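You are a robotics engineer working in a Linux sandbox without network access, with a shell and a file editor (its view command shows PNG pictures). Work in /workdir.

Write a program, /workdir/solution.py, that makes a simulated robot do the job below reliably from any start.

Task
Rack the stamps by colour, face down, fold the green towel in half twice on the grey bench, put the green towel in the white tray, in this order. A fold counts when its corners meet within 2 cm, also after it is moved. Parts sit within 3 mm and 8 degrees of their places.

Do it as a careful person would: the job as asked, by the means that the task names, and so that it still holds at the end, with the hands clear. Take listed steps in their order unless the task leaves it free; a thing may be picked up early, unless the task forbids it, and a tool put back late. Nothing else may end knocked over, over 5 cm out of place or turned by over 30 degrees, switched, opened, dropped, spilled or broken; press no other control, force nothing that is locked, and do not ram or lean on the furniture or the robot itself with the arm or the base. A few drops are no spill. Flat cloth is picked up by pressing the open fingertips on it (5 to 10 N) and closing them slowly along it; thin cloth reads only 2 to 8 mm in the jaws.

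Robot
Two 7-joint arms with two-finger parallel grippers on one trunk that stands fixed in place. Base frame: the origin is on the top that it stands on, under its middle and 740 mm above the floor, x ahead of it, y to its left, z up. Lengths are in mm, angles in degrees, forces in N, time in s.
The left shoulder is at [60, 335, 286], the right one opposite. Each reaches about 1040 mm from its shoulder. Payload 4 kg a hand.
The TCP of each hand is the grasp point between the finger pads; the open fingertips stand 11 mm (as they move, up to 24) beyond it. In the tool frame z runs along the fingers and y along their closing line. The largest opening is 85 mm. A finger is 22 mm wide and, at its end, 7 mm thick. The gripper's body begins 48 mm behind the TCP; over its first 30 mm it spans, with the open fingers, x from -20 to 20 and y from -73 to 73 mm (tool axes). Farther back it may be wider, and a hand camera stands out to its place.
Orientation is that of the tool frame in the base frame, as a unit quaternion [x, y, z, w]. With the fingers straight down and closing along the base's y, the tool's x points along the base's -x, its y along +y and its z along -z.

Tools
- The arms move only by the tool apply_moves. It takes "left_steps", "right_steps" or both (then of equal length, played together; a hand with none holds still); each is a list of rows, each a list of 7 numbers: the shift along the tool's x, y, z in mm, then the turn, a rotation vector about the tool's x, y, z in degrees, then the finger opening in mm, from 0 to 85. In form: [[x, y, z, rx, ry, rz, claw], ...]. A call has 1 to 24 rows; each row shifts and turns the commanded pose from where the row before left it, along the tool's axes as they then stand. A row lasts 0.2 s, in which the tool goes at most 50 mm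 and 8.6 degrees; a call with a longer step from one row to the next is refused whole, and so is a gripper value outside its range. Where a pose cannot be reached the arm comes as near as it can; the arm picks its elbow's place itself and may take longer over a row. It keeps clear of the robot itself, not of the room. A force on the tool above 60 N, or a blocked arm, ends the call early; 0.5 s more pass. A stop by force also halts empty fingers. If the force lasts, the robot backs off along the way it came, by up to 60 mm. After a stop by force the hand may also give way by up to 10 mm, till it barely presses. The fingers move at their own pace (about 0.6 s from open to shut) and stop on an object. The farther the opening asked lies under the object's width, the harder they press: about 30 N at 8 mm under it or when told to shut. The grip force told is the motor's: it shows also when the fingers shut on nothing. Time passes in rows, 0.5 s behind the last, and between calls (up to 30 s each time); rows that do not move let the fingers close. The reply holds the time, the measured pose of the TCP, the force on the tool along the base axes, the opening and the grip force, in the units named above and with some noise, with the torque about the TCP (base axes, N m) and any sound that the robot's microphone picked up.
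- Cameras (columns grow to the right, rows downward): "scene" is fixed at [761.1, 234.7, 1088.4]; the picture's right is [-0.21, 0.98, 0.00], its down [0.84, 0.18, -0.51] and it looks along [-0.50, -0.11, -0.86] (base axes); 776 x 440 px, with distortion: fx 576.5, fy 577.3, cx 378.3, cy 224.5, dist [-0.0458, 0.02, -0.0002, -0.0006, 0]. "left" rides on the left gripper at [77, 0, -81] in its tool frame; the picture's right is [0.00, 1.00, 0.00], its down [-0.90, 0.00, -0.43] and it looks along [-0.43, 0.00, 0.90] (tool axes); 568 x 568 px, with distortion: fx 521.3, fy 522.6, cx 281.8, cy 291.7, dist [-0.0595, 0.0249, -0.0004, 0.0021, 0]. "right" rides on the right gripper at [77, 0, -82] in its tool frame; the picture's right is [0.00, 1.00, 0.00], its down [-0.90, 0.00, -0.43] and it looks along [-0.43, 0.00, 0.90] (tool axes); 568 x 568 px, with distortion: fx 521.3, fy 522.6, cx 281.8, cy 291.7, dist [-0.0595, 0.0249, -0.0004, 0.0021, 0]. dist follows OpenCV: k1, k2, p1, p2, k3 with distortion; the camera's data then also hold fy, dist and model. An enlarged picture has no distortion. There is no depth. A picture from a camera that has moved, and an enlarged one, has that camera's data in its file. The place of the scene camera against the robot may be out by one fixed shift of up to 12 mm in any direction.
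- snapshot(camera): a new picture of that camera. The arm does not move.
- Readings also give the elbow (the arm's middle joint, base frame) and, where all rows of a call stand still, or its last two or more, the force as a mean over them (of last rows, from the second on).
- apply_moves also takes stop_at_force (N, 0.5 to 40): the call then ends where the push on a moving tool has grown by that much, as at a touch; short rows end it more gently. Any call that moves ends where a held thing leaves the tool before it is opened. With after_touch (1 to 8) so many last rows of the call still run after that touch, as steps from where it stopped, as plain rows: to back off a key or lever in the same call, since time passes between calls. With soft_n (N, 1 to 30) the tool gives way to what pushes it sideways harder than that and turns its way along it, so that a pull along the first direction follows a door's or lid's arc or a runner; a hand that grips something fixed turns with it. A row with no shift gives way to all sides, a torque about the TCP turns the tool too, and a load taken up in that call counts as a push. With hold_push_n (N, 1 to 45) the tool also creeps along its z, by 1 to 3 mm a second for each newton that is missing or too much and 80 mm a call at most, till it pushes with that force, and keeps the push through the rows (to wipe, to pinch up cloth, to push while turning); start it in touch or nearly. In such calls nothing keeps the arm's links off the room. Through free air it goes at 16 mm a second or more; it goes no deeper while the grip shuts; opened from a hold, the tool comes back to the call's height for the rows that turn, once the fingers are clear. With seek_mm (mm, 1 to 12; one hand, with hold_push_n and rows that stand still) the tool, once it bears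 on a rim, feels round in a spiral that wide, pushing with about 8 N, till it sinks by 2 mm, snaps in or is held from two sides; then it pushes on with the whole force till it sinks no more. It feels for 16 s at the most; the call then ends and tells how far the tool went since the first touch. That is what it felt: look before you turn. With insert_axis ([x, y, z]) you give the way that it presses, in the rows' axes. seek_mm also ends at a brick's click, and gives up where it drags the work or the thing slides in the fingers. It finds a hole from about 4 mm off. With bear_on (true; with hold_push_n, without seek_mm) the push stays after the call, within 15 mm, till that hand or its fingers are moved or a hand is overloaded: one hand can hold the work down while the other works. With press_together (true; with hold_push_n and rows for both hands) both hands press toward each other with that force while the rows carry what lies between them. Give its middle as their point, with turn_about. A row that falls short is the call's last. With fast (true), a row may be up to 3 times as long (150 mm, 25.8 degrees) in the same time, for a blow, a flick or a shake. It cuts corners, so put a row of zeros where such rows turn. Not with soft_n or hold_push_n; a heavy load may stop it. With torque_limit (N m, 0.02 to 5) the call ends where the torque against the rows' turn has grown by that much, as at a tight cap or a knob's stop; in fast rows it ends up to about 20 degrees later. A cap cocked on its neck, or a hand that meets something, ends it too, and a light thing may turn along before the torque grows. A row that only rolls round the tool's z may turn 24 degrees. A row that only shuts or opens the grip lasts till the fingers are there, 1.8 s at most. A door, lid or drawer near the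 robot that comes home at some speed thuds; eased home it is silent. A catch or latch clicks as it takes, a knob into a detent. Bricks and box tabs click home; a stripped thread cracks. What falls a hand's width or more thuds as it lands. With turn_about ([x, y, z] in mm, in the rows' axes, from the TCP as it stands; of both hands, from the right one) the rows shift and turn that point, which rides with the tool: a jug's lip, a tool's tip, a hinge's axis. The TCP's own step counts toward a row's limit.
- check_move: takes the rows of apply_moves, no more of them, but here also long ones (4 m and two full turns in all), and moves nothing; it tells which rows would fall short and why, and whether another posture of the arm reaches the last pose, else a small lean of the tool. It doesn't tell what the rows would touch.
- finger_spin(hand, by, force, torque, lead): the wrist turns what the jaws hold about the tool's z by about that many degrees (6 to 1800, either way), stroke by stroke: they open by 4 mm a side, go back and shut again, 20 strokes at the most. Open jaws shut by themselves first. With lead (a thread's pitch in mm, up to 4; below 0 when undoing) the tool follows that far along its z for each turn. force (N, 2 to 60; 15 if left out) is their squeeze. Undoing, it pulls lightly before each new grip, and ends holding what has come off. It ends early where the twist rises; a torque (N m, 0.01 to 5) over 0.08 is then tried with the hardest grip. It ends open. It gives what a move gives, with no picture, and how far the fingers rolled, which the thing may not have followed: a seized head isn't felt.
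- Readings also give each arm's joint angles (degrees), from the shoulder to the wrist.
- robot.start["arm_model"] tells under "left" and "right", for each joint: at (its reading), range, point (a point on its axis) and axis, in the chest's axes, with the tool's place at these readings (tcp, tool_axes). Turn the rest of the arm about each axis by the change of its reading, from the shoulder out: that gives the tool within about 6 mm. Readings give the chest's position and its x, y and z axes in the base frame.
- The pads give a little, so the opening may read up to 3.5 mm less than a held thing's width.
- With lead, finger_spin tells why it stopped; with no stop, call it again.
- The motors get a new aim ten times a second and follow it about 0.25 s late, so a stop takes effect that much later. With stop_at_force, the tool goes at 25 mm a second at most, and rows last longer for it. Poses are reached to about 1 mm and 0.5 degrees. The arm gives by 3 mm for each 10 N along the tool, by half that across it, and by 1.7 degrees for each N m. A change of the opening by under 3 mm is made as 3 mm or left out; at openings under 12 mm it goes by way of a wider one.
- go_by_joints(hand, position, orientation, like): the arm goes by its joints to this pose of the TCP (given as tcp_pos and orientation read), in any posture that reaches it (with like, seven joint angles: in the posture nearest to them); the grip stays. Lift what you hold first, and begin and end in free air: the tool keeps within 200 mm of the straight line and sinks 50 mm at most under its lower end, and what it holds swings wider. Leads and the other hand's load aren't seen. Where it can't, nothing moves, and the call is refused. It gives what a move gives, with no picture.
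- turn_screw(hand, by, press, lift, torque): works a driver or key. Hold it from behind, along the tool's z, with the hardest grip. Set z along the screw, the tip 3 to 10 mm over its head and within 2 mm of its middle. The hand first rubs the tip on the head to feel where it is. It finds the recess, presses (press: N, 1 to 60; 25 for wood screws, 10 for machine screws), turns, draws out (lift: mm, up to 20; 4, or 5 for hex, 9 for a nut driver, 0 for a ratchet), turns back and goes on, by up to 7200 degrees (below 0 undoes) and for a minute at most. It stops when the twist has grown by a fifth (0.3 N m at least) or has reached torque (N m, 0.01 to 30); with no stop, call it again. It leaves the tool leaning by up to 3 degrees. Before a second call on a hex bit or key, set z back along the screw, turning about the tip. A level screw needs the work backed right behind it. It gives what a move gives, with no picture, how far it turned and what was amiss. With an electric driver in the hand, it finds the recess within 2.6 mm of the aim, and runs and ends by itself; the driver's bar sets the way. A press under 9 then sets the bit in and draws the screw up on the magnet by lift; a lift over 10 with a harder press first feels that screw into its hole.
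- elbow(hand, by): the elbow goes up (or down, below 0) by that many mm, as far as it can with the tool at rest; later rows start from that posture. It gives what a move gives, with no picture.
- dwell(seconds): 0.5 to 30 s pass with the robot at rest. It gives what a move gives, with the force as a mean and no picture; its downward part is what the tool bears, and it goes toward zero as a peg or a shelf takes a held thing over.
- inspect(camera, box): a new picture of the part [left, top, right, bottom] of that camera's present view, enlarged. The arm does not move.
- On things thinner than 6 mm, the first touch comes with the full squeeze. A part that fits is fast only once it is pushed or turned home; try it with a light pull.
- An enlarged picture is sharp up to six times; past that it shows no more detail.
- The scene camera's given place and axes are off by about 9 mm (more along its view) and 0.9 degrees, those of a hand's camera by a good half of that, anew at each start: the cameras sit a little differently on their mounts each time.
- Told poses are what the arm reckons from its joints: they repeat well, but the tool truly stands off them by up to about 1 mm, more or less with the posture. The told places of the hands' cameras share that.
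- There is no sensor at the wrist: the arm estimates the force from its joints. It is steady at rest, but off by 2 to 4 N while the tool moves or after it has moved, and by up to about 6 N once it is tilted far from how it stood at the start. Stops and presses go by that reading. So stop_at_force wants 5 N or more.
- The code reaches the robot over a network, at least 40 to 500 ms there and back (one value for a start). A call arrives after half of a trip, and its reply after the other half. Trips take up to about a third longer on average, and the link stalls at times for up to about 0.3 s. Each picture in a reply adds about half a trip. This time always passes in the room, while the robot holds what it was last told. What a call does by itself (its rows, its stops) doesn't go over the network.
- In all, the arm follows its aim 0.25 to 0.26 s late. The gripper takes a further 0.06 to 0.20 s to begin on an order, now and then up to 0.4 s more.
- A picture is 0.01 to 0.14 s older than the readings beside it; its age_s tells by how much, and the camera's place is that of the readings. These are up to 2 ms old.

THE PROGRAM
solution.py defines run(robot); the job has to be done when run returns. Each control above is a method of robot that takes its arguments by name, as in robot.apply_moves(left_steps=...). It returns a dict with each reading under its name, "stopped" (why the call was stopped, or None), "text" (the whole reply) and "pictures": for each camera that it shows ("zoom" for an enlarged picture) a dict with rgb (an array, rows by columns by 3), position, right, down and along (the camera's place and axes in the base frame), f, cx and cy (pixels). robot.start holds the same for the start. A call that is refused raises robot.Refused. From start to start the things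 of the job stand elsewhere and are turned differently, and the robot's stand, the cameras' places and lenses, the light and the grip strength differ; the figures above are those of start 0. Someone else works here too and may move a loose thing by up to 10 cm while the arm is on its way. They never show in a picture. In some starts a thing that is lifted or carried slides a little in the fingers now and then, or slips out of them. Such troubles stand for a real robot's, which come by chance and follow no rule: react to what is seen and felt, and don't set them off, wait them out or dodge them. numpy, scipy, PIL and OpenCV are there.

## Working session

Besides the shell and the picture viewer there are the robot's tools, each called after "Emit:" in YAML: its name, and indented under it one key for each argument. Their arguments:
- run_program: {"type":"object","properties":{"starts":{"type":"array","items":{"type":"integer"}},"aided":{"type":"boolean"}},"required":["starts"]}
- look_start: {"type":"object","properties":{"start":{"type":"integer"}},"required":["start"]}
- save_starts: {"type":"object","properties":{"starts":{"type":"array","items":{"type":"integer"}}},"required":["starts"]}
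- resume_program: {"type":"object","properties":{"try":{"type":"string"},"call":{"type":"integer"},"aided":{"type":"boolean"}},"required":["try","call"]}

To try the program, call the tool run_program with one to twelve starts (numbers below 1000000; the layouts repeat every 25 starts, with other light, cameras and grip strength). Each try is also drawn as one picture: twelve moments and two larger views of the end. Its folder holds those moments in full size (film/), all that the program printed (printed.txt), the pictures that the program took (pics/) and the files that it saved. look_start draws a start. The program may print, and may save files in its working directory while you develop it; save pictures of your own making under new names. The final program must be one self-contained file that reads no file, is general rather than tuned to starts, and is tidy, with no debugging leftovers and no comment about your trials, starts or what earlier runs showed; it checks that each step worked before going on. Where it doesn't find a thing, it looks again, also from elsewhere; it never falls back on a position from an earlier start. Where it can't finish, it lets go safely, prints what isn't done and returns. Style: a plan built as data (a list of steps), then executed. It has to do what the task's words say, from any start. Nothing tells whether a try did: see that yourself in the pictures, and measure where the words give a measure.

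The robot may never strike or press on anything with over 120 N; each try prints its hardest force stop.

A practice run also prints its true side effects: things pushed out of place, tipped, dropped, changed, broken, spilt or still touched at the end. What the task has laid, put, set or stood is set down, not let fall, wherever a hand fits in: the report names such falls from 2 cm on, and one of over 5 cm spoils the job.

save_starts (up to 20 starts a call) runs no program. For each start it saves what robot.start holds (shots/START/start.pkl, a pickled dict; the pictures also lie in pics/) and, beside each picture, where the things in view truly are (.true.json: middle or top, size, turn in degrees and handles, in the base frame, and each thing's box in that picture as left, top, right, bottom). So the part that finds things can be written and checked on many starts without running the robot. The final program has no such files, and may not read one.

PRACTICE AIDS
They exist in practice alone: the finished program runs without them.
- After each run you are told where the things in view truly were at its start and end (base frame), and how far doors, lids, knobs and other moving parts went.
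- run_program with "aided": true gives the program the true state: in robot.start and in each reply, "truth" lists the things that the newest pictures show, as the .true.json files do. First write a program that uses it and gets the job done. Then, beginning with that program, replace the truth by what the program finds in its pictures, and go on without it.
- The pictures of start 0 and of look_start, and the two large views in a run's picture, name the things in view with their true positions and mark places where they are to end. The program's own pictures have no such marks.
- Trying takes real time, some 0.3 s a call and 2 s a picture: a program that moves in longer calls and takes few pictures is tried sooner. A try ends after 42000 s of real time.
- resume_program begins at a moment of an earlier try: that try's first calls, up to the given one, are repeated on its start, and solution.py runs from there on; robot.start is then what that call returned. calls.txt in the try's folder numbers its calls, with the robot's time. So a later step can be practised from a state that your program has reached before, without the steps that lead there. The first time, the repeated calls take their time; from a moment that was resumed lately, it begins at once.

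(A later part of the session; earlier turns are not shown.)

```bash
cd /workdir && cat src/20_stampvision.py src/40_towelvision.py src/90_plan.py
```

```text
# ---------------------------------------------------------------- finding the rack and the stamps

def bench_grey(view):
    """The colour in which a picture shows the bare bench."""
    grid = Grid(BENCH_LOW, BENCH_HIGH, 0, 5)
    colours = view.sample(grid.points)[view.shows(grid.points)]
    dull = colours[(np.ptp(colours, axis=1) < 0.3 * colours.max(1)) & (colours.mean(1) > 55)]
    return np.median(dull, 0) if len(dull) > 20 else np.full(3, 128.0)


def tint(colour, grey):
    """A colour against the bench's grey, in a space where shade counts for less than hue."""
    logs = np.log((np.asarray(colour, float) + 10) / (np.asarray(grey) + 10))
    return logs - 0.6 * logs.mean(-1, keepdims=True)


def polar_kernel(radius, width, cell):
    """The weights of a ring-shaped filter, and the angle of each of its cells."""
    half = int((radius + 2 * width) / cell)
    x, y = np.mgrid[-half:half + 1, -half:half + 1] * cell
    weight = np.exp(-0.5 * ((np.hypot(x, y) - radius) / width) ** 2)
    return (weight / weight.sum()).astype(np.float32), np.arctan2(y, x).astype(np.float32)


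def seen_grid(view, z, cell):
    """A raster at height z over as much of the bench as the picture shows."""
    coarse = Grid(BENCH_LOW, BENCH_HIGH + 20, z, 10).points
    seen = coarse[view.shows(coarse)]
    return Grid(seen.min(0), seen.max(0) + 10, z, cell)


def find_rings(view):
    """The centres of the coloured rings round the rack's holes."""
    grid = seen_grid(view, RACK_HEIGHT, 1.0)
    image = view.sample(grid.points)
    dx, dy = (ndimage.gaussian_filter(image, (1, 1, 0), order=order) for order in ((1, 0, 0), (0, 1, 0)))
    norm = (dx * dx + dy * dy).sum(2) + 20
    even, odd = (dx * dx - dy * dy).sum(2) / norm, 2 * (dx * dy).sum(2) / norm
    kernels = [polar_kernel(RING_RADIUS + more, 0.7, grid.cell) for more in (-1.2, 0, 1.2)]
    roundness = np.max([cv2.filter2D(even, -1, weight * np.cos(2 * angle)) + cv2.filter2D(odd, -1, weight * np.sin(2 * angle))
                        for weight, angle in kernels], 0)
    fits = [fit_circle(view, grid.points[at], RING_RADIUS) for at in peaks(roundness, 0.5, 25)[:16]]
    return np.array([centre for centre, radius, share in fits
                     if share > 0.8 and abs(radius - RING_RADIUS) < 2.2]).reshape(-1, 3)


def rosette(view, centre, petals):
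    """The share of the contrast round a point that repeats so many times in a turn, and its depth."""
    values = view.sample(circle_points(centre, np.linspace(3.5, 7.5, 8), 96))
    power = (np.abs(np.fft.rfft(values, axis=0) / 96) ** 2).sum(2).mean(1)
    return (power[petals] + power[2 * petals]) / (power[2:].sum() + 2), np.sqrt(power[petals])


def petal_shares(view, grid, counts):
    """For each number of petals, how much each place of a level raster looks like the centre of such a flower."""
    image = view.sample(grid.points)
    weight, angle = polar_kernel(6.2, 0.6, grid.cell)
    spread = (cv2.filter2D(image * image, -1, weight) - cv2.filter2D(image, -1, weight) ** 2).sum(2)
    kernels = [[weight * wave(n * angle) for wave in (np.cos, np.sin)] for n in counts]
    return np.array([sum((cv2.filter2D(image, -1, k - weight * k.sum()) ** 2).sum(2) for k in pair)
                     for pair in kernels]) * 2 / (spread + 40) * view.shows(grid.points, 8)


def fit_flower(view, start, petals):
    """The exact centre of a flower near a point."""
    fit = optimize.minimize(lambda shift: -rosette(view, start + at_height(shift, 0), petals)[0], (0, 0),
                            method="Nelder-Mead", options=dict(xatol=0.02, fatol=1, initial_simplex=0.3 * np.eye(3, 2)))
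    return start + at_height(fit.x, 0)


def find_flowers(view, grid):
    """The flower prints in a level raster, as (centre, number of petals, depth of contrast)."""
    counts = range(3, 13)
    shares = petal_shares(view, grid, counts)
    for at in peaks(shares.max(0), 0.25, 10 / grid.cell)[:40]:
        petals = counts[shares[(slice(None), *at)].argmax()]
        centre = fit_flower(view, grid.points[at], petals)
        share, depth = rosette(view, centre, petals)
        if share > 0.55 + 0.9 / petals:
            yield centre, petals, depth


def find_shaded_flower(view, near, petals, reach):
    """The likeliest centre of a known flower that lies in the fingers' shade, within reach of a point."""
    grid, view = Grid(near - reach - 10, near + reach + 10, near[2], 0.3), copy.copy(view)
    view.rgb = 150 * tint(view.rgb, 128).astype(np.float32)
    shares = petal_shares(view, grid, [petals])[0] * (length(grid.points - near) < reach)
    centres = [fit_flower(view, grid.points[at], petals) for at in peaks(shares, 0, 10)[:5]]
    return max(centres, key=lambda centre: np.prod(rosette(view, centre, petals)) * (1.5 * reach - length(centre - near)),
               default=near)


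def find_die_edge(view, face, axis, front):
    """A point on the line of sight where a held stamp's colour ends and its die begins."""
    angles = np.radians(np.linspace(-25, 25, 21))[:, None]
    arc = STAMP_RADIUS * (np.cos(angles) * front + np.sin(angles) * np.cross(axis, front))
    centres = np.linspace(face + 32 * axis, face - 5 * axis + 6 * front, 240)
    colours = np.log(np.median(view.sample(centres[:, None] + arc), 1) + 25)
    steps = length(ndimage.gaussian_filter1d(colours, 6, axis=0, order=1))
    return centres[min(peaks(steps, min(0.011, steps.max() / 2), 25))] + STAMP_RADIUS * front


def find_stamp_tops(view, grid):
    """The stamps that stand on their faces, known by the flowers on their backs: (centre, petals, colour)."""
    for centre, petals, depth in find_flowers(view, grid):
        outline = circle_points(centre, [8.8, 12.5])
        rim, outside = view.sample(outline).transpose(1, 0, 2)
        colour = np.median(rim, 0)
        uneven = np.percentile(length(rim - colour), 75)
        if (uneven < 25 + depth and view.shows(outline).all()
                and np.percentile(length(outside - rim), 70) > max(15, 1.5 * uneven)):
            yield centre, petals, colour


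def colour_name(shade):
    """The everyday name of a tint."""
    names = {"red": (0.5, -0.45, -0.5), "orange": (0.5, 0.0, -0.6), "yellow": (0.4, 0.3, -0.6),
             "green": (-0.3, 0.2, -0.3), "blue": (-0.5, -0.2, 0.2), "purple": (-0.1, -0.4, 0.1),
             "pink": (0.3, -0.1, 0.0), "white": (0.15, 0.15, 0.1), "black": (-0.4, -0.4, -0.4)}
    return min(names, key=lambda name: length(shade - names[name]))


def calibrate(views, sightings, points, free):
    """The mounting error that makes a camera's sightings (view, point, pixel) agree, and the points.

    The points are found along with it where they are free."""
    def misfit(values):
        for view in views:
            view.remount(values[:6])
        places = values[6:].reshape(-1, 3) if free else points
        errors = [views[view].pixels(places[point]) - pixel for view, point, pixel in sightings]
        return np.r_[np.ravel(errors), values[:3] / 6, values[3:6] / 0.6]

    fit = optimize.least_squares(misfit, np.r_[np.zeros(6), points.ravel() if free else []], loss="soft_l1")
    misfit(fit.x)
    return fit.x[:6], fit.x[6:].reshape(-1, 3) if free else points
# ---------------------------------------------------------------- finding the towel, the tray and the bench's edge

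CLOTH_LEVEL = 2.0

# A point where the towel's outline sticks out, the angle that the cloth fills there, and the way into it.
Tip = namedtuple("Tip", "place angle inward")


def greenness(view, grey):
    """For each pixel, how far green outweighs both red and blue, against the bench's grey."""
    logs = np.log((cv2.GaussianBlur(view.rgb, (0, 0), 1.0) / grey * np.mean(grey)) + 4).astype(np.float32)
    return logs[..., 1] - np.maximum(logs[..., 0], logs[..., 2])


class Shape:
    """The outline of the towel on the bench, as one or more pictures from above show it."""

    def __init__(self, views, grey, level=CLOTH_LEVEL):
        self.grid = Grid((-150, BENCH_LOW[1]), BENCH_HIGH + (130, 0), level, 1.0)
        seen, bare = np.zeros((2, *self.grid.shape), bool)
        self.shade = np.zeros(self.grid.shape)
        for view in views:
            sees = view.sees(self.grid.points)
            self.shade[~seen] = np.log(view.sample(self.grid.points).sum(2) + 10)[~seen]
            seen |= sees
            bare |= sees & (view.sample(self.grid.points, greenness(view, grey)) < 0.065)
        green = ndimage.binary_closing(seen & ~bare, iterations=2)
        labels, _ = ndimage.label(ndimage.binary_opening(green))
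        sizes = np.bincount(labels.ravel(), minlength=2)[1:]
        self.mask = ndimage.binary_fill_holes(labels == 1 + sizes.argmax())
        self.points = self.grid.points[self.mask] * (1, 1, 0)
        self.area = len(self.points) * self.grid.cell ** 2
        rim = self.mask & ~ndimage.binary_erosion(self.mask)
        hidden = ndimage.binary_dilation(~seen, iterations=3)
        self.outline = self.grid.points[rim & ~hidden] * (1, 1, 0)
        self.cut = self.grid.points[rim & hidden] * (1, 1, 0)

    def around(self, place, radius):
        """The angle that the cloth fills round a place, and the way into the middle of that cloth."""
        offsets = self.points - at_height(place, 0)
        near = offsets[length(offsets) < radius]
        return 360 * len(near) * self.grid.cell ** 2 / (np.pi * radius ** 2), unit(near.sum(0))

    def tips(self, radius=30):
        size = 2 * int(radius / self.grid.cell) + 1
        disc = cv2.getStructuringElement(cv2.MORPH_ELLIPSE, (size, size)).astype(np.float32)
        free = (1 - cv2.filter2D(self.mask.astype(np.float32), -1, disc / disc.sum())) * self.mask
        places = [at_height(self.grid.points[at], 0) for at in peaks(free, 0.6, size * 0.7)]
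        return [Tip(place, *self.around(place, radius)) for place in places
                if length(self.cut - place).min(initial=99) > 15]

    def flaws(self, place):
        """How unlike a flat, square corner the cloth round a tip is."""
        angles, ways = zip(*(self.around(place, radius) for radius in (25, 45, 70)))
        inner = ndimage.binary_erosion(self.mask & (length(self.grid.points - place) < 60), iterations=6)
        rumples = ndimage.gaussian_gradient_magnitude(self.shade, 1.5)[inner]
        return (np.abs(np.subtract(angles, 95)).mean() + 50 * length(ways[0] - ways[-1])
                + 500 * np.percentile(np.r_[rumples, 0.2], 95))

    def hem_strength(self, place, courses):
        """How plainly a hem runs across other cloth, from a corner along one of the courses."""
        inner = ndimage.binary_erosion(self.mask, iterations=7)
        best = 0.0
        for course in courses:
            along, aside = np.meshgrid(np.arange(10, 260.0), np.arange(-9, 10.0), indexing="ij")
            points = place + along[..., None] * towards(course) + aside[..., None] * towards(course + 90)
            at = np.moveaxis(self.grid.index(points), -1, 0)
            line = ndimage.gaussian_filter(ndimage.map_coordinates(self.shade, at, order=1), (8, 1), order=(0, 2))
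            crossing = ndimage.map_coordinates(inner, at, order=0).all(1)
            best = max(best, line[crossing, 3:-3][:90].max(1).sum())
        return best

    def crookedness(self, right, left):
        """How far the outline strays from a straight hem between two points, which has the cloth behind it."""
        ahead = np.cross(unit(left - right), UP)
        points = np.linspace(right, left, 30)[2:-2, None] + np.arange(-29.5, 30)[:, None] * ahead
        cloth = ndimage.map_coordinates(self.mask, np.moveaxis(self.grid.index(points), -1, 0), order=0)
        return np.abs(cloth.sum(1) - 30).max()

    def corner(self, outward, near=None):
        """Where the cloth (or the part of it near a place) sticks out farthest in a direction."""
        points = self.points if near is None else self.points[length(self.points - at_height(near, 0)) < 80]
        if not len(points):
            raise Trouble("a corner of the towel is not where it should be")
        out = points @ unit(outward)
        return points[out > out.max() - 2].mean(0) + 2 * unit(outward)


def find_front_edge(view):
    """How far ahead the bench ends: the strongest step in colour that runs straight across the picture."""
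    grid = Grid(view.origin - (110, 60, 0), view.origin + (130, 60, 0), 0, 0.5)
    step = ndimage.gaussian_filter(np.log(view.sample(grid.points) + 10), (1.5, 3, 0), order=(1, 0, 0))
    strength = np.median(length(step) * view.sees(grid.points), axis=1)
    return grid.points[strength.argmax(), 0, 0]


def find_tray(view, grey):
    """The middle of the tray and the heading of its long sides, from a pale patch of its size."""
    grid = Grid(BENCH_LOW, BENCH_HIGH + 30, TRAY_HEIGHT, 2.0)
    pale = cv2.GaussianBlur((view.sample(grid.points) / grey).min(2), (0, 0), 0.7) * view.sees(grid.points)
    best, found = 30.0, None
    for level in np.arange(0.7, 2.0, 0.04):
        patches = cv2.morphologyEx((pale > level).astype(np.uint8), cv2.MORPH_CLOSE, np.ones((3, 3)))
        for contour in cv2.findContours(patches, cv2.RETR_LIST, cv2.CHAIN_APPROX_SIMPLE)[0]:
            area = cv2.contourArea(contour) * grid.cell ** 2
            if area < 0.5 * TRAY_SIZE.prod():
                continue
            box = grid.place(cv2.boxPoints(cv2.minAreaRect(contour))[:, ::-1])
            sides = sorted((box[1] - box[0], box[2] - box[1]), key=length, reverse=True)
            misfit = length(length(np.array(sides)) - TRAY_SIZE) + 50 * abs(1 - area / TRAY_SIZE.prod())
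            if misfit < best:
                best, found = misfit, (at_height(box.mean(0), 0), wrapped(2 * heading(sides[0])) / 2)
    return found
# ---------------------------------------------------------------- the plan

# After trouble in a step its recovery runs, and the plan goes on from the step whose action is its fallback.
Step = namedtuple("Step", "aim action recovery fallback tries")


def make_plan(arms):
    stamps, towel = StampWork(arms), TowelWork(arms)
    return [
        Step("find the rack", stamps.find_rack, arms.pause, stamps.find_rack, 3),
        Step("rack the stamps by colour, face down", stamps.rack_all, stamps.let_go, stamps.rack_all, 10),
        Step("check the rack", stamps.check_rack, arms.pause, stamps.rack_all, 4),
        Step("find the bench's front edge", towel.find_edge, arms.pause, towel.find_edge, 3),
        Step("bring in the right hand", stamps.hand_over, arms.pause, stamps.hand_over, 3),
        Step("take the towel by a corner", towel.take_corner, towel.let_go, towel.take_corner, 8),
        Step("take the opposite corner", towel.take_diagonal, towel.let_go, towel.take_corner, 6),
        Step("take the towel by a short side", towel.take_short_side, towel.let_go, towel.take_corner, 8),
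        Step("spread the towel", towel.spread, towel.let_go, towel.take_corner, 6),
        Step("take the towel's flat side", towel.take_hem, towel.let_go, towel.take_corner, 8),
        Step("fold the towel in half", towel.fold_once, towel.let_go, towel.take_corner, 5),
        Step("fold the towel in half again", towel.fold_twice, towel.let_go, towel.take_corner, 4),
        Step("put the towel in the tray", towel.put_in_tray, towel.let_go, towel.take_corner, 3),
    ]


def execute(plan, troubles, at=0):
    """Works through a plan; gives the steps that are not done."""
    failures = [0] * len(plan)
    while at < len(plan):
        step = plan[at]
        mark(at, plan)  #dev
        try:
            step.action()
            at += 1
        except troubles as trouble:
            print(f"{step.aim}: {trouble}")
            log("TROUBLE", step.aim, trouble)
            try:
                step.recovery()
            except troubles as further:
                print(f"while letting go: {further}")
                log("TROUBLE2", further)
            failures[at] += 1
            if failures[at] >= step.tries:
                break
            at = [other.action for other in plan].index(step.fallback)
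    return plan[at:]


def run(robot):
    for step in execute(make_plan(Arms(robot)), (Trouble, robot.Refused)):
        print("not done:", step.aim)
```

```bash
cd /workdir && cat src/50_towel.py
```

```text
# ---------------------------------------------------------------- folding the towel

PINCH_OPENING, PINCH_FORCE, PINCH_DEPTH = 46.0, 9.5, 26.0
CLOTH_RELEASE = 36.0
OVERHANG, CORNER_INSET = 15.0, 15.0
DIAGONAL = float(np.hypot(TOWEL_WIDTH, TOWEL_LENGTH))
HANG_HEIGHT = TOWEL_LENGTH
AHEAD, LEFT = towards(0), towards(90)
LOOKOUTS = [(300, 150, 0), (300, -100, 0), (180, 150, 0), (330, 300, 0), (300, -250, 0)]


def pinching(place, height, rotation):
    """The pose with the opened fingertips at a height over a place."""
    return Pose(at_height(place, height) - rotation.apply(UP * tip_reach(PINCH_OPENING)), rotation)


def other_than(hand):
    return HANDS[1 - HANDS.index(hand)]


class TowelWork:
    """Spreads the towel, folds it twice and lays it in the tray.

    Edges that have to meet are slid over the bench's front edge and taken by their faces, which leaves them flat."""

    def __init__(self, arms):
        self.arms = arms
        self.edge = None
        self.place = None
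        self.spent = []
        self.spare = {}
        self.twist = {}
        self.front = {}
        self.size = np.array([TOWEL_WIDTH, TOWEL_LENGTH])

    def find_edge(self):
        edges = [find_front_edge(self.arms.look_down("left", (BENCH_HIGH[0] - 45, y, 0), 330)) for y in (-60, 40)]
        if np.ptp(edges) > 4:
            raise Trouble("the bench's front edge is not clearly to be seen")
        self.edge = np.mean(edges)
        log("edge", edges)

    def outline(self, hand):
        return Shape([self.arms.look(hand)], self.arms.grey[hand])

    def survey(self, hand, distance=400):
        """The towel's whole outline, from as many places as it takes."""
        arms, views = self.arms, []
        if self.place is None:
            scene = arms.look("scene")
            shape = Shape([scene], bench_grey(scene))
            self.place = shape.points.mean(0) if shape.area > 3000 else LOOKOUTS[0]
        low, high = (180, -250, 0), (400, 330 + 200 * SIDE[hand], 0)
        place = np.clip(self.place, low, high)
        for elsewhere in LOOKOUTS:
            views.append(arms.look_down(hand, place, distance))
            shape = Shape(views, arms.grey[hand])
            if shape.area < 3000:
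                place = np.clip(elsewhere, low, high)
                continue
            self.place, before = shape.points.mean(0), place
            if len(shape.cut) > 20:
                place = np.clip(0.6 * shape.cut[len(shape.cut) // 2] + 0.4 * self.place, low, high)
            if length(place - before) < 25 or len(views) > 2:
                return shape
        self.place = None
        raise Trouble("the towel is not to be seen")

    def holds(self, hand):
        return self.arms.grip[hand] == 0 and self.arms.opening(hand) >= 1.0

    def check_hold(self, *hands):
        log("hold", [self.arms.opening(hand) for hand in hands])
        for hand in hands:
            if not self.holds(hand):
                raise Trouble(f"the {hand} hand has no hold of the towel")

    def plan_pinch(self, hand, tip):
        """How well and with what turn a hand can close across a tip, if may be with its camera on the cloth's side."""
        posts, choices = fixed_posts(hand) + self.arms.posts, []
        for twist, skew, pitch in itertools.product((0, -180), (0, -25, 25, -45, 45), (0, -10, 10, -20, 20)):
            yaw = heading(tip.inward) + 180 + twist + skew
            poses = [pinching(tip.place + PINCH_DEPTH * tip.inward, height, attitude(yaw, pitch)) for height in (0, 110)]
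            room = min(min(ease(hand, pose), clearance(pose, PINCH_OPENING, posts) / 3, 8) for pose in poses)
            beyond = max(0, poses[0].position[0] + 22 * abs(towards(yaw)[1]) - self.edge)
            choices.append((room - beyond + twist / 90 - abs(skew) / 15 - abs(pitch) / 5, twist, yaw, pitch))
        return max(choices)

    def pinch(self, hand, tip):
        """Presses the open fingertips on a tip of the towel and closes them; where no fold rises, it takes more."""
        arms = self.arms
        _, self.twist[hand], yaw, pitch = self.plan_pinch(hand, tip)
        rotation, above = attitude(yaw, pitch), 10 + abs(pitch) / 5
        for more in (0, 4, 8, 12):
            arms.travel(hand, pinching(tip.place + PINCH_DEPTH * tip.inward, 130, rotation), PINCH_OPENING + 20)
            seen = [other for other in self.outline(hand).tips() if length(other.place - tip.place) < 35]
            if not seen:
                raise Trouble("the towel's tip is no longer where it was")
            tip = min(seen, key=lambda other: length(other.place - tip.place) + other.angle / 4)
            log("pinch", hand, tip.place, heading(tip.inward), tip.angle, yaw, pitch, towel())
            spot, opening = tip.place + (PINCH_DEPTH + more) * tip.inward, PINCH_OPENING + 2 * more
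            arms.move({hand: [pinching(spot, height, rotation) for height in (30, above)]}, 25, {hand: opening})
            arms.pause()
            log("  level", (rotation.inv() * arms.pose(hand).rotation).as_rotvec(degrees=True), arms.force(hand), arms.reading[hand + "_torque"])
            ramp = np.r_[[opening] * 6, np.arange(opening - 4, 12, -4), 0]
            arms.follow({hand: [Pose(arms.pose(hand).position, rotation)] * len(ramp)}, {hand: ramp},
                        hold_push_n=PINCH_FORCE + float(np.clip(arms.force(hand)[2], -3, 3)))
            log("  shut", (rotation.inv() * arms.pose(hand).rotation).as_rotvec(degrees=True), arms.force(hand), arms.tips(hand) - spot, arms.opening(hand))
            arms.push({hand: arms.shifted(hand, 30 * UP)}, 15)
            if self.holds(hand) and not arms.reading["stopped"]:
                return
            self.release([hand])
        raise Trouble("the fingers raise no fold in the towel")

    def release(self, hands, away=0.0, opening=CLOTH_RELEASE, rise=12):
        """Opens the fingers, draws them away from the cloth while it sinks off them, and rises clear of it."""
        arms = self.arms
        arms.set_grip({hand: opening for hand in hands})
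        arms.move({hand: arms.shifted(hand, away + rise * UP) for hand in hands}, 8)
        arms.move({hand: arms.shifted(hand, 110 * UP) for hand in hands}, 25)

    def carry(self, span, yaw, stations, step=20):
        """Moves both hands, span apart, through stations.

        Each gives their middle, the turn of their line, and either one lean ahead or the leans of each hand."""
        def pose(hand, middle, turn, *leans):
            lean = leans[HANDS.index(hand)] if len(leans) > 1 else (leans[0], 0)
            return tips_at(np.array(middle) + SIDE[hand] * span / 2 * towards(90 + turn),
                           SIDE[hand] * yaw + turn + self.twist[hand], lean)

        self.arms.move({hand: [pose(hand, *station) for station in stations] for hand in HANDS}, step)
        self.check_hold(*HANDS)

    def span(self):
        return length((self.arms.tips("left") - self.arms.tips("right"))[:2])

    def stretch(self, span, hands):
        """Draws the hands apart to a span, or till the cloth between them is taut."""
        arms, more = self.arms, span - self.span()
        line = unit((arms.tips("left") - arms.tips("right")) * (1, 1, 0))
        if more > 0:
            arms.push({hand: arms.shifted(hand, SIDE[hand] * more / len(hands) * line) for hand in hands}, 4,
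                      stop_at_force=7)
        log("stretched", round(span - more), self.span(), arms.force("left"), arms.force("right"))
        self.check_hold(*HANDS)

    def take_corner(self):
        """Takes the flattest and squarest corner with the right hand; one that has not served before goes first."""
        self.arms.rest("left")
        shape = self.survey("right")

        def merit(tip):
            awkward = 8 * max(0, 5 - self.plan_pinch("right", tip)[0]) + max(0, 110 - tip.place[0]) / 2
            spent = 40 * sum(length(tip.place[:2] - place[:2]) < 60 for place in self.spent[-3:])
            log("  tip", tip.place, round(shape.flaws(tip.place)), round(awkward), spent)
            return -shape.flaws(tip.place) - awkward - spent

        tip = max(shape.tips(), key=merit, default=None)
        if tip is None:
            raise Trouble("no corner of the towel is to be seen")
        self.spent.append(tip.place)
        self.pinch("right", tip)

    def take_diagonal(self):
        """Trails the hanging towel along the bench, which bares the opposite corner for the left hand."""
        arms = self.arms
        x, yaw = self.edge - 145, self.twist["right"] - 90
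        self.place = np.array([x, -60, 0])
        for _ in range(3):
            arms.rest("left")
            position, rotation = arms.pose("right")
            arms.move({"right": Pose(np.array([x + 20, position[1] / 2 + 90, 220]), rotation)})
            arms.move({"right": tips_at((x, 300, DIAGONAL - 20), yaw, (0, -45))}, 30)
            self.check_hold("right")
            arms.move({"right": [tips_at((x, 110, 370), yaw, (10, -20)), tips_at((x, -210, 70), yaw, (12, 0)),
                                 tips_at((x, -275, 25), yaw, (10, 0))]}, 25)
            shape = Shape([arms.look_down("left", (x, 110, 0), 380)], arms.grey["left"])
            held = arms.tips("right")
            tail = max(shape.tips(), key=lambda tip: length(tip.place - held) - tip.angle / 2, default=None)
            if tail is None or length(tail.place - held) < TOWEL_WIDTH:
                raise Trouble("the towel does not trail out")
            log("kite", tail.place, length(tail.place - held), tail.angle, shape.flaws(tail.place), towel())
            if tail.angle < 115:
                break
        self.pinch("left", tail)

    def next_corner(self, shape, hand):
        """Of the towel laid down from its diagonal, the free corner that comes first along the hem from a hand."""
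        held = self.arms.tips(hand)
        tips = [tip for tip in shape.tips() if tip.place[0] > held[0] + 60 and length(tip.place - held) > 120]
        if not tips:
            raise Trouble("no free corner of the towel is to be seen")
        return max(tips, key=lambda tip: SIDE[hand] * heading(tip.place - held) - tip.angle / 4)

    def take_short_side(self):
        """Lays the towel down from its diagonal. The hand farther from the upper layer's free corner changes to it."""
        arms, taut = self.arms, DIAGONAL - 2 * PINCH_DEPTH
        self.carry(min(self.span(), taut) - 10, 90, [((300, 0, 200), 0, 25), ((260, 30, 290), 0, 40)], 30)
        self.stretch(taut, HANDS)
        self.carry(self.span() - 8, 90, [((self.edge + 50, 70, 260), 0, 0), ((self.edge + 50, 70, 140), 0, 0),
                                         ((self.edge - 135, 70, 115), 1, 20), ((self.edge - 230, 70, 20), 2, 25)])
        self.place = np.array([self.edge - 100, 70, 0])
        shape = Shape([arms.look_closely(self.place, 190)], arms.grey["scene"])

        def on_top(hand):
            corner = self.next_corner(shape, hand).place
            too_far = length(corner - arms.tips(hand)) > TOWEL_WIDTH + 25
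            log("  top", hand, corner, too_far, shape.hem_strength(corner, -SIDE[hand] * np.arange(105, 156, 2)))
            return not too_far, shape.hem_strength(corner, -SIDE[hand] * np.arange(105, 156, 2))

        keeper = max(HANDS, key=on_top)
        taker = other_than(keeper)
        self.spent += [arms.tips(hand) for hand in HANDS]
        self.release([taker], 10 * AHEAD)
        tip = self.next_corner(Shape([arms.look_down(taker, self.place, 380)], arms.grey[taker]), keeper)
        log("triangle", keeper, tip.place, length(tip.place - arms.tips(keeper)), towel())
        if not 170 < length(tip.place - arms.tips(keeper)) < TOWEL_WIDTH + 10:
            raise Trouble("the towel's short side does not lie free")
        self.pinch(taker, tip)
        arms.move({hand: arms.shifted(hand, 100 * UP) for hand in HANDS}, 30)
        self.stretch(TOWEL_WIDTH - 55, [taker])
        if self.span() < TOWEL_WIDTH - 80:
            raise Trouble("the towel's short side does not come free")

    def spread(self):
        """Hangs the towel from a short side and draws it over the bench's edge, so that the other one lies flat."""
        span, edge = self.span() - 3, self.edge
        for step, stations in ((30, [(350, 80, 280, 20), (edge - 50, 55, HANG_HEIGHT + 5, 15)]),
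                               (25, [(edge + 30, 55, HANG_HEIGHT + 5, 0), (edge + 30, 55, HANG_HEIGHT - 75, 0),
                                     (330, 55, 230, 15), (250, 55, 175, 25), (170, 55, 175, 30),
                                     (210, 55, 90, 15), (275, 55, 20, 0)])):
            self.carry(span, 110, [((x, y, z), 0, lean) for x, y, z, lean in stations], step)
            log("spread", peek(self.arms, 280, (380, 55, 150)))
        self.release(HANDS)
        self.place = np.array([edge - 130, 55, 0])

    def slide(self, corners, goal, yaw, lean):
        """Slides the towel by its front corners, with the fingertips pressed on it, till their middle is at a goal."""
        arms, opening = self.arms, 16
        middle, side = (corners["left"] + corners["right"]) / 2, corners["left"] - corners["right"]

        def on(hand, part, z):
            turn = (1 - part) * (heading(side) - 90)
            place = (middle + part * (at_height(goal, 0) - middle) - 42 * towards(turn)
                     + SIDE[hand] * (length(side) / 2 - 25) * towards(turn + 90))
            return tips_at(place + z * UP, yaw * SIDE[hand] + turn, (0, lean * SIDE[hand]), opening)

        for hand in reversed(HANDS):
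            if arms.miss(hand, on(hand, 0, 90)) > 30:
                above = on(hand, 0, 110)
                arms.travel(hand, Pose(above.position + 50 * SIDE[hand] * LEFT, above.rotation), opening)
        arms.move({hand: [on(hand, 0, z) for z in (40, 10)] for hand in HANDS})
        rows = 3 + int(max(length(on(hand, 1, 0).position - on(hand, 0, 0).position) for hand in HANDS) / 10)
        parts = np.r_[[0] * 4, np.linspace(0, 1, min(rows, 19)), 1]
        arms.follow({hand: [on(hand, part, 10) for part in parts] for hand in HANDS}, hold_push_n=6)
        arms.move({hand: on(hand, 1, 100) for hand in HANDS}, 25)

    def slide_out(self, corners, y, yaw, lean):
        """Slides the towel's front side just over the bench's edge; tells along y where to take its corners."""
        half = length(corners["left"] - corners["right"]) / 2
        for _ in range(4):
            self.slide(corners, (self.edge + OVERHANG, y), yaw, lean)
            corners = {hand: self.outline(hand).corner(AHEAD + SIDE[hand] * LEFT, (self.edge, y + SIDE[hand] * half))
                       for hand in HANDS}
            self.spare = {hand: corners[hand][0] - self.edge for hand in HANDS}
            y = (corners["left"][1] + corners["right"][1]) / 2
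            log("slid", corners, towel())
            if max(abs(spare - OVERHANG) for spare in self.spare.values()) < 6:
                return {hand: corners[hand][1] - CORNER_INSET * SIDE[hand] for hand in HANDS}
        raise Trouble("the towel did not slide to the bench's edge")

    def take_faces(self, places, yaw, lean):
        """Takes the cloth that sticks out over the bench's edge by its faces; the lower finger sweeps it up."""
        arms, tilt, wide = self.arms, 50, 48
        across = np.array([-np.cos(np.radians(tilt)), 0, np.sin(np.radians(tilt))])

        def lower_tip_at(hand, out, z, opening):
            place = (self.edge + out + 11 * np.sin(np.radians(lean)), places[hand], z)
            return tips_at(place + across * opening / 2, yaw * SIDE[hand], (tilt - max(z - 3, 0) / 4, lean * SIDE[hand]), opening)

        for step, stations in ((35, [(28, 60, wide), (28, -8, wide), (0, -24, wide)]),
                               (20, [(0, -15, wide), (4, -7, wide), (0, -4, wide), (0, 0, wide),
                                     (0, 2, 30), (0, 3, 12), (0, 3, 0), (0, 3, 0)])):
            arms.move({hand: [lower_tip_at(hand, *station) for station in stations] for hand in places}, step,
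                      {hand: [station[2] for station in stations] for hand in places})
        arms.pause()
        self.twist = dict.fromkeys(HANDS, 0)
        log("face", [arms.force(hand) for hand in places])
        self.check_hold(*places)

    def find_hem(self):
        """The corners of the short side that lies flat and faces the bench's edge."""
        self.arms.rest("left")
        shape = self.survey("right", 430)

        def misfit(pair):
            right, left = (tip.place for tip in pair)
            angles = [shape.around(corner, 50)[0] for corner in (right, left)]
            return max(abs(length(left - right) - TOWEL_WIDTH) / 18, abs(heading(left - right) - 90) / 28,
                       shape.crookedness(right, left) / 15, np.abs(np.subtract(angles, 95)).max() / 20)

        pair = min(itertools.permutations(shape.tips(), 2), key=misfit, default=None)
        log("hem", pair and [misfit(pair), pair[0].place, pair[1].place, shape.crookedness(pair[0].place, pair[1].place), [shape.around(t.place, 50)[0] for t in pair]], towel())
        if pair is None or misfit(pair) > 1:
            raise Trouble("the towel does not lie flat")
        return {hand: shape.corner(-tip.inward, tip.place) for hand, tip in zip(reversed(HANDS), pair)}

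    def take_hem(self):
        corners = self.find_hem()
        if max(corner[0] for corner in corners.values()) > self.edge + OVERHANG:
            self.slide(corners, (self.edge - 45, 40), 90, 0)
            corners = self.find_hem()
        self.size = np.array([1, TOWEL_LENGTH / TOWEL_WIDTH]) * length(corners["left"] - corners["right"])
        self.take_faces(self.slide_out(corners, 30, 90, 0), 90, 0)

    def find_ends(self, turn):
        """The corners that lie on the bench ahead of the hands, whose line is turned so far from the bench's edge."""
        ahead, aside = towards(180 + turn), towards(90 + turn)
        ends = {hand: self.outline(hand).corner(ahead + SIDE[hand] * aside, self.arms.tips(hand) + 90 * ahead)
                for hand in HANDS}
        log("ends", ends, length(ends["left"] - ends["right"]), towel())
        return ends

    def lay_onto(self, ends, span, yaw, stations, landing):
        """Lays the held corners on the lying ones. Stations tell how far short of them and how high, and the leans."""
        ahead = np.cross(UP, unit(ends["left"] - ends["right"]))
        aims = {hand: ends[hand] - ahead * (self.spare[hand] + landing) for hand in HANDS}
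        middle, turn = (aims["left"] + aims["right"]) / 2, heading(aims["left"] - aims["right"]) - 90
        self.carry(span, yaw, [(middle - short * ahead + z * UP, turn, *leans) for short, z, *leans in stations], 15)
        self.release(HANDS, 22 * ahead, 20, -2)
        self.place = middle - 60 * ahead

    def check_fold(self, size):
        """Finds the folded towel's corners. Its layers meet if it is a full rectangle of the right size."""
        self.arms.rest("left")
        shape = self.survey("right", 150 + size[0])
        corners = {(ahead, left): shape.corner((ahead, left, 0)) for ahead in (1, -1) for left in (1, -1)}
        sides = np.array([[length(corners[1, side] - corners[-1, side]),
                           length(corners[side, 1] - corners[side, -1])] for side in (1, -1)])
        log("fold", np.array(list(corners.values()))[:, :2].round(), sides.T, size, round(100 * shape.area / sides.mean(0).prod()), towel())
        if np.abs(sides - size).max() > 18 or shape.area < 0.93 * sides.mean(0).prod():
            raise Trouble("the towel's corners do not meet")
        self.size, self.front = sides.mean(0), {hand: corners[1, SIDE[hand]] for hand in HANDS}

    def fold_once(self):
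        """Lays the hanging towel down along the bench's edge and brings the held side back onto the other."""
        span = self.span() + 3
        x, y = self.edge - 3 - self.size[0] / 2, self.arms.tips("left")[1] - span / 2
        self.carry(span, 90, [((self.edge - 20, y, 80), 0, 30),
                              ((350, y, 240), 0, 20),
                              ((340, 70, HANG_HEIGHT), 0, (20, -5), (15, 0)),
                              ((x + 15, 100, HANG_HEIGHT), -30, (12, 0), (10, 0)),
                              ((x + 10, 135, HANG_HEIGHT), -60, (6, 0), (3, -5))], 30)
        for _ in range(3):
            self.carry(span, 90, [((x, 170, HANG_HEIGHT), -90, (5, 0), (0, -20)),
                                  ((x, -30, 290), -90, (0, 0), (0, 10)),
                                  ((x, -95, 175), -90, (0, 0), (0, 15)),
                                  ((x, 20, 125), -90, (0, 0), (0, 0))])
            ends = self.find_ends(-90)
            hem = ends["left"] - ends["right"]
            if abs(length(hem) - self.size[0]) < 10 and abs(heading(hem)) < 7:
                break
        else:
            raise Trouble("the towel does not lie down straight")
        self.lay_onto(ends, span, 90, [(90, 125, (0, 0), (0, 0)), (25, 60, (0, 0), (0, 5)), (0, 9, (0, 0), (0, 5))], 11)
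        self.check_fold(self.size / (1, 2))

    def fold_twice(self):
        """Takes both layers at the front end and lays it on the other end."""
        arms = self.arms
        self.take_faces(self.slide_out(self.front, self.place[1], -90, 8), -90, 8)
        span, start = self.span() + 2, at_height((arms.tips("left") + arms.tips("right")) / 2, 0)
        self.carry(span, -90, [(start + (-back, 0, z), 0, (tilt, lean), (tilt, -8))
                               for back, z, tilt, lean in ((20, 45, 35, 8), (70, 100, 15, 8), (128, 120, 0, 8), (184, 100, -5, 3))], 15)
        self.lay_onto(self.find_ends(0), span, -90,
                      [(70, 100, (-5, 3), (-5, -9)), (25, 55, (0, -1), (2, -9)), (0, 14, (6, -3), (8, -9))], 9)
        arms.move({hand: arms.shifted(hand, (130, 100 * SIDE[hand], 0)) for hand in HANDS})
        self.check_fold(self.size / (2, 1))

    def locate_tray(self):
        arms = self.arms
        scene = arms.look("scene")
        guess = find_tray(scene, bench_grey(scene))
        places = [(x, y, 0) for y in (530, 440, 620) for x in (250, 170, 330)]
        for place in ([guess[0]] if guess else []) + places:
            tray = find_tray(arms.look_down("left", place, 470), arms.grey["left"])
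            log("tray", guess, tray)
            if tray:
                return tray
        raise Trouble("the tray is not to be seen")

    def put_in_tray(self):
        """Takes the folded towel by the middle of its last crease and draws it over the rim into the tray."""
        arms = self.arms
        middle = np.mean(list(self.slide_out(self.front, self.place[1], -90, 8).values()))
        arms.move({hand: arms.shifted(hand, (0, 100 * SIDE[hand], 30)) for hand in HANDS})
        arms.rest("right")
        tray, turn = self.locate_tray()
        arms.travel("left", tips_at((self.edge, middle, 130), 90, (10, 0)), 48)
        self.take_faces({"left": middle}, 90, 0)
        log("gripped", peek(arms))

        def holding(place, course, tilt):
            """The pose that draws the towel on a course; close to the shoulder, the wrist leans away from it."""
            poses = [tips_at(place, course + 90, tilt * towards(course)[:2] + (more, 0)) for more in range(0, 40, 5)]
            return max(poses, key=lambda pose: min(ease("left", pose), 4))

        start, along = at_height(arms.tips("left"), 0), towards(turn + 90)
        rim, end = tray - TRAY_SIZE[1] / 2 * along, tray + (self.size[0] / 2 - OVERHANG - 8) * along
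        arms.move({"left": [holding(*station) for station in (
            (start + (8, 0, 25), 0, 45), (start + (18, 45, 35), 20, 40), (start + (5, 115, 35), 55, 35),
            (start + (-45, 180, 35), 90, 30), (rim + (85, -115, 35), 110, 25), (rim + (35, -45, 55), 115, 25))]}, 15)
        log("rim", peek(arms))
        arms.move({"left": [holding(*station) for station in (
            (rim + (-5, 55, 55), 105, 35), (end + (-5, -20, 45), 92 + turn, 45), (end + (0, 3, 35), 90 + turn, 45))]}, 15)
        log("in", peek(arms))
        arms.move({"left": holding(end + (TRAY_FLOOR + 14) * UP, 90 + turn, 25)}, 15)
        self.check_hold("left")
        self.release(["left"], 6 * along, 24)
        self.place = tray
        shape = self.survey("left", 350)
        log("in tray", shape.points.min(0), shape.points.max(0), shape.area, towel())

    def let_go(self):
        """Lays down over the bench whatever the hands hold of the towel, and takes them away."""
        arms = self.arms
        holding = [hand for hand in HANDS if self.holds(hand)]
        for hand in HANDS:
            if hand not in holding:
                arms.rest(hand)
        if holding:
            middle = np.mean([arms.tips(hand) for hand in holding], 0)
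            goal = np.clip(middle, (250, -100, 20), (self.edge - 100, 250, 20))
            arms.push({hand: [arms.shifted(hand, at_height(goal, z) - middle) for z in (max(middle[2], 20), 20)]
                       for hand in holding}, 25)
            self.spent += [arms.tips(hand) for hand in holding]
            self.release(holding)
        for hand in holding:
            arms.rest(hand)
```

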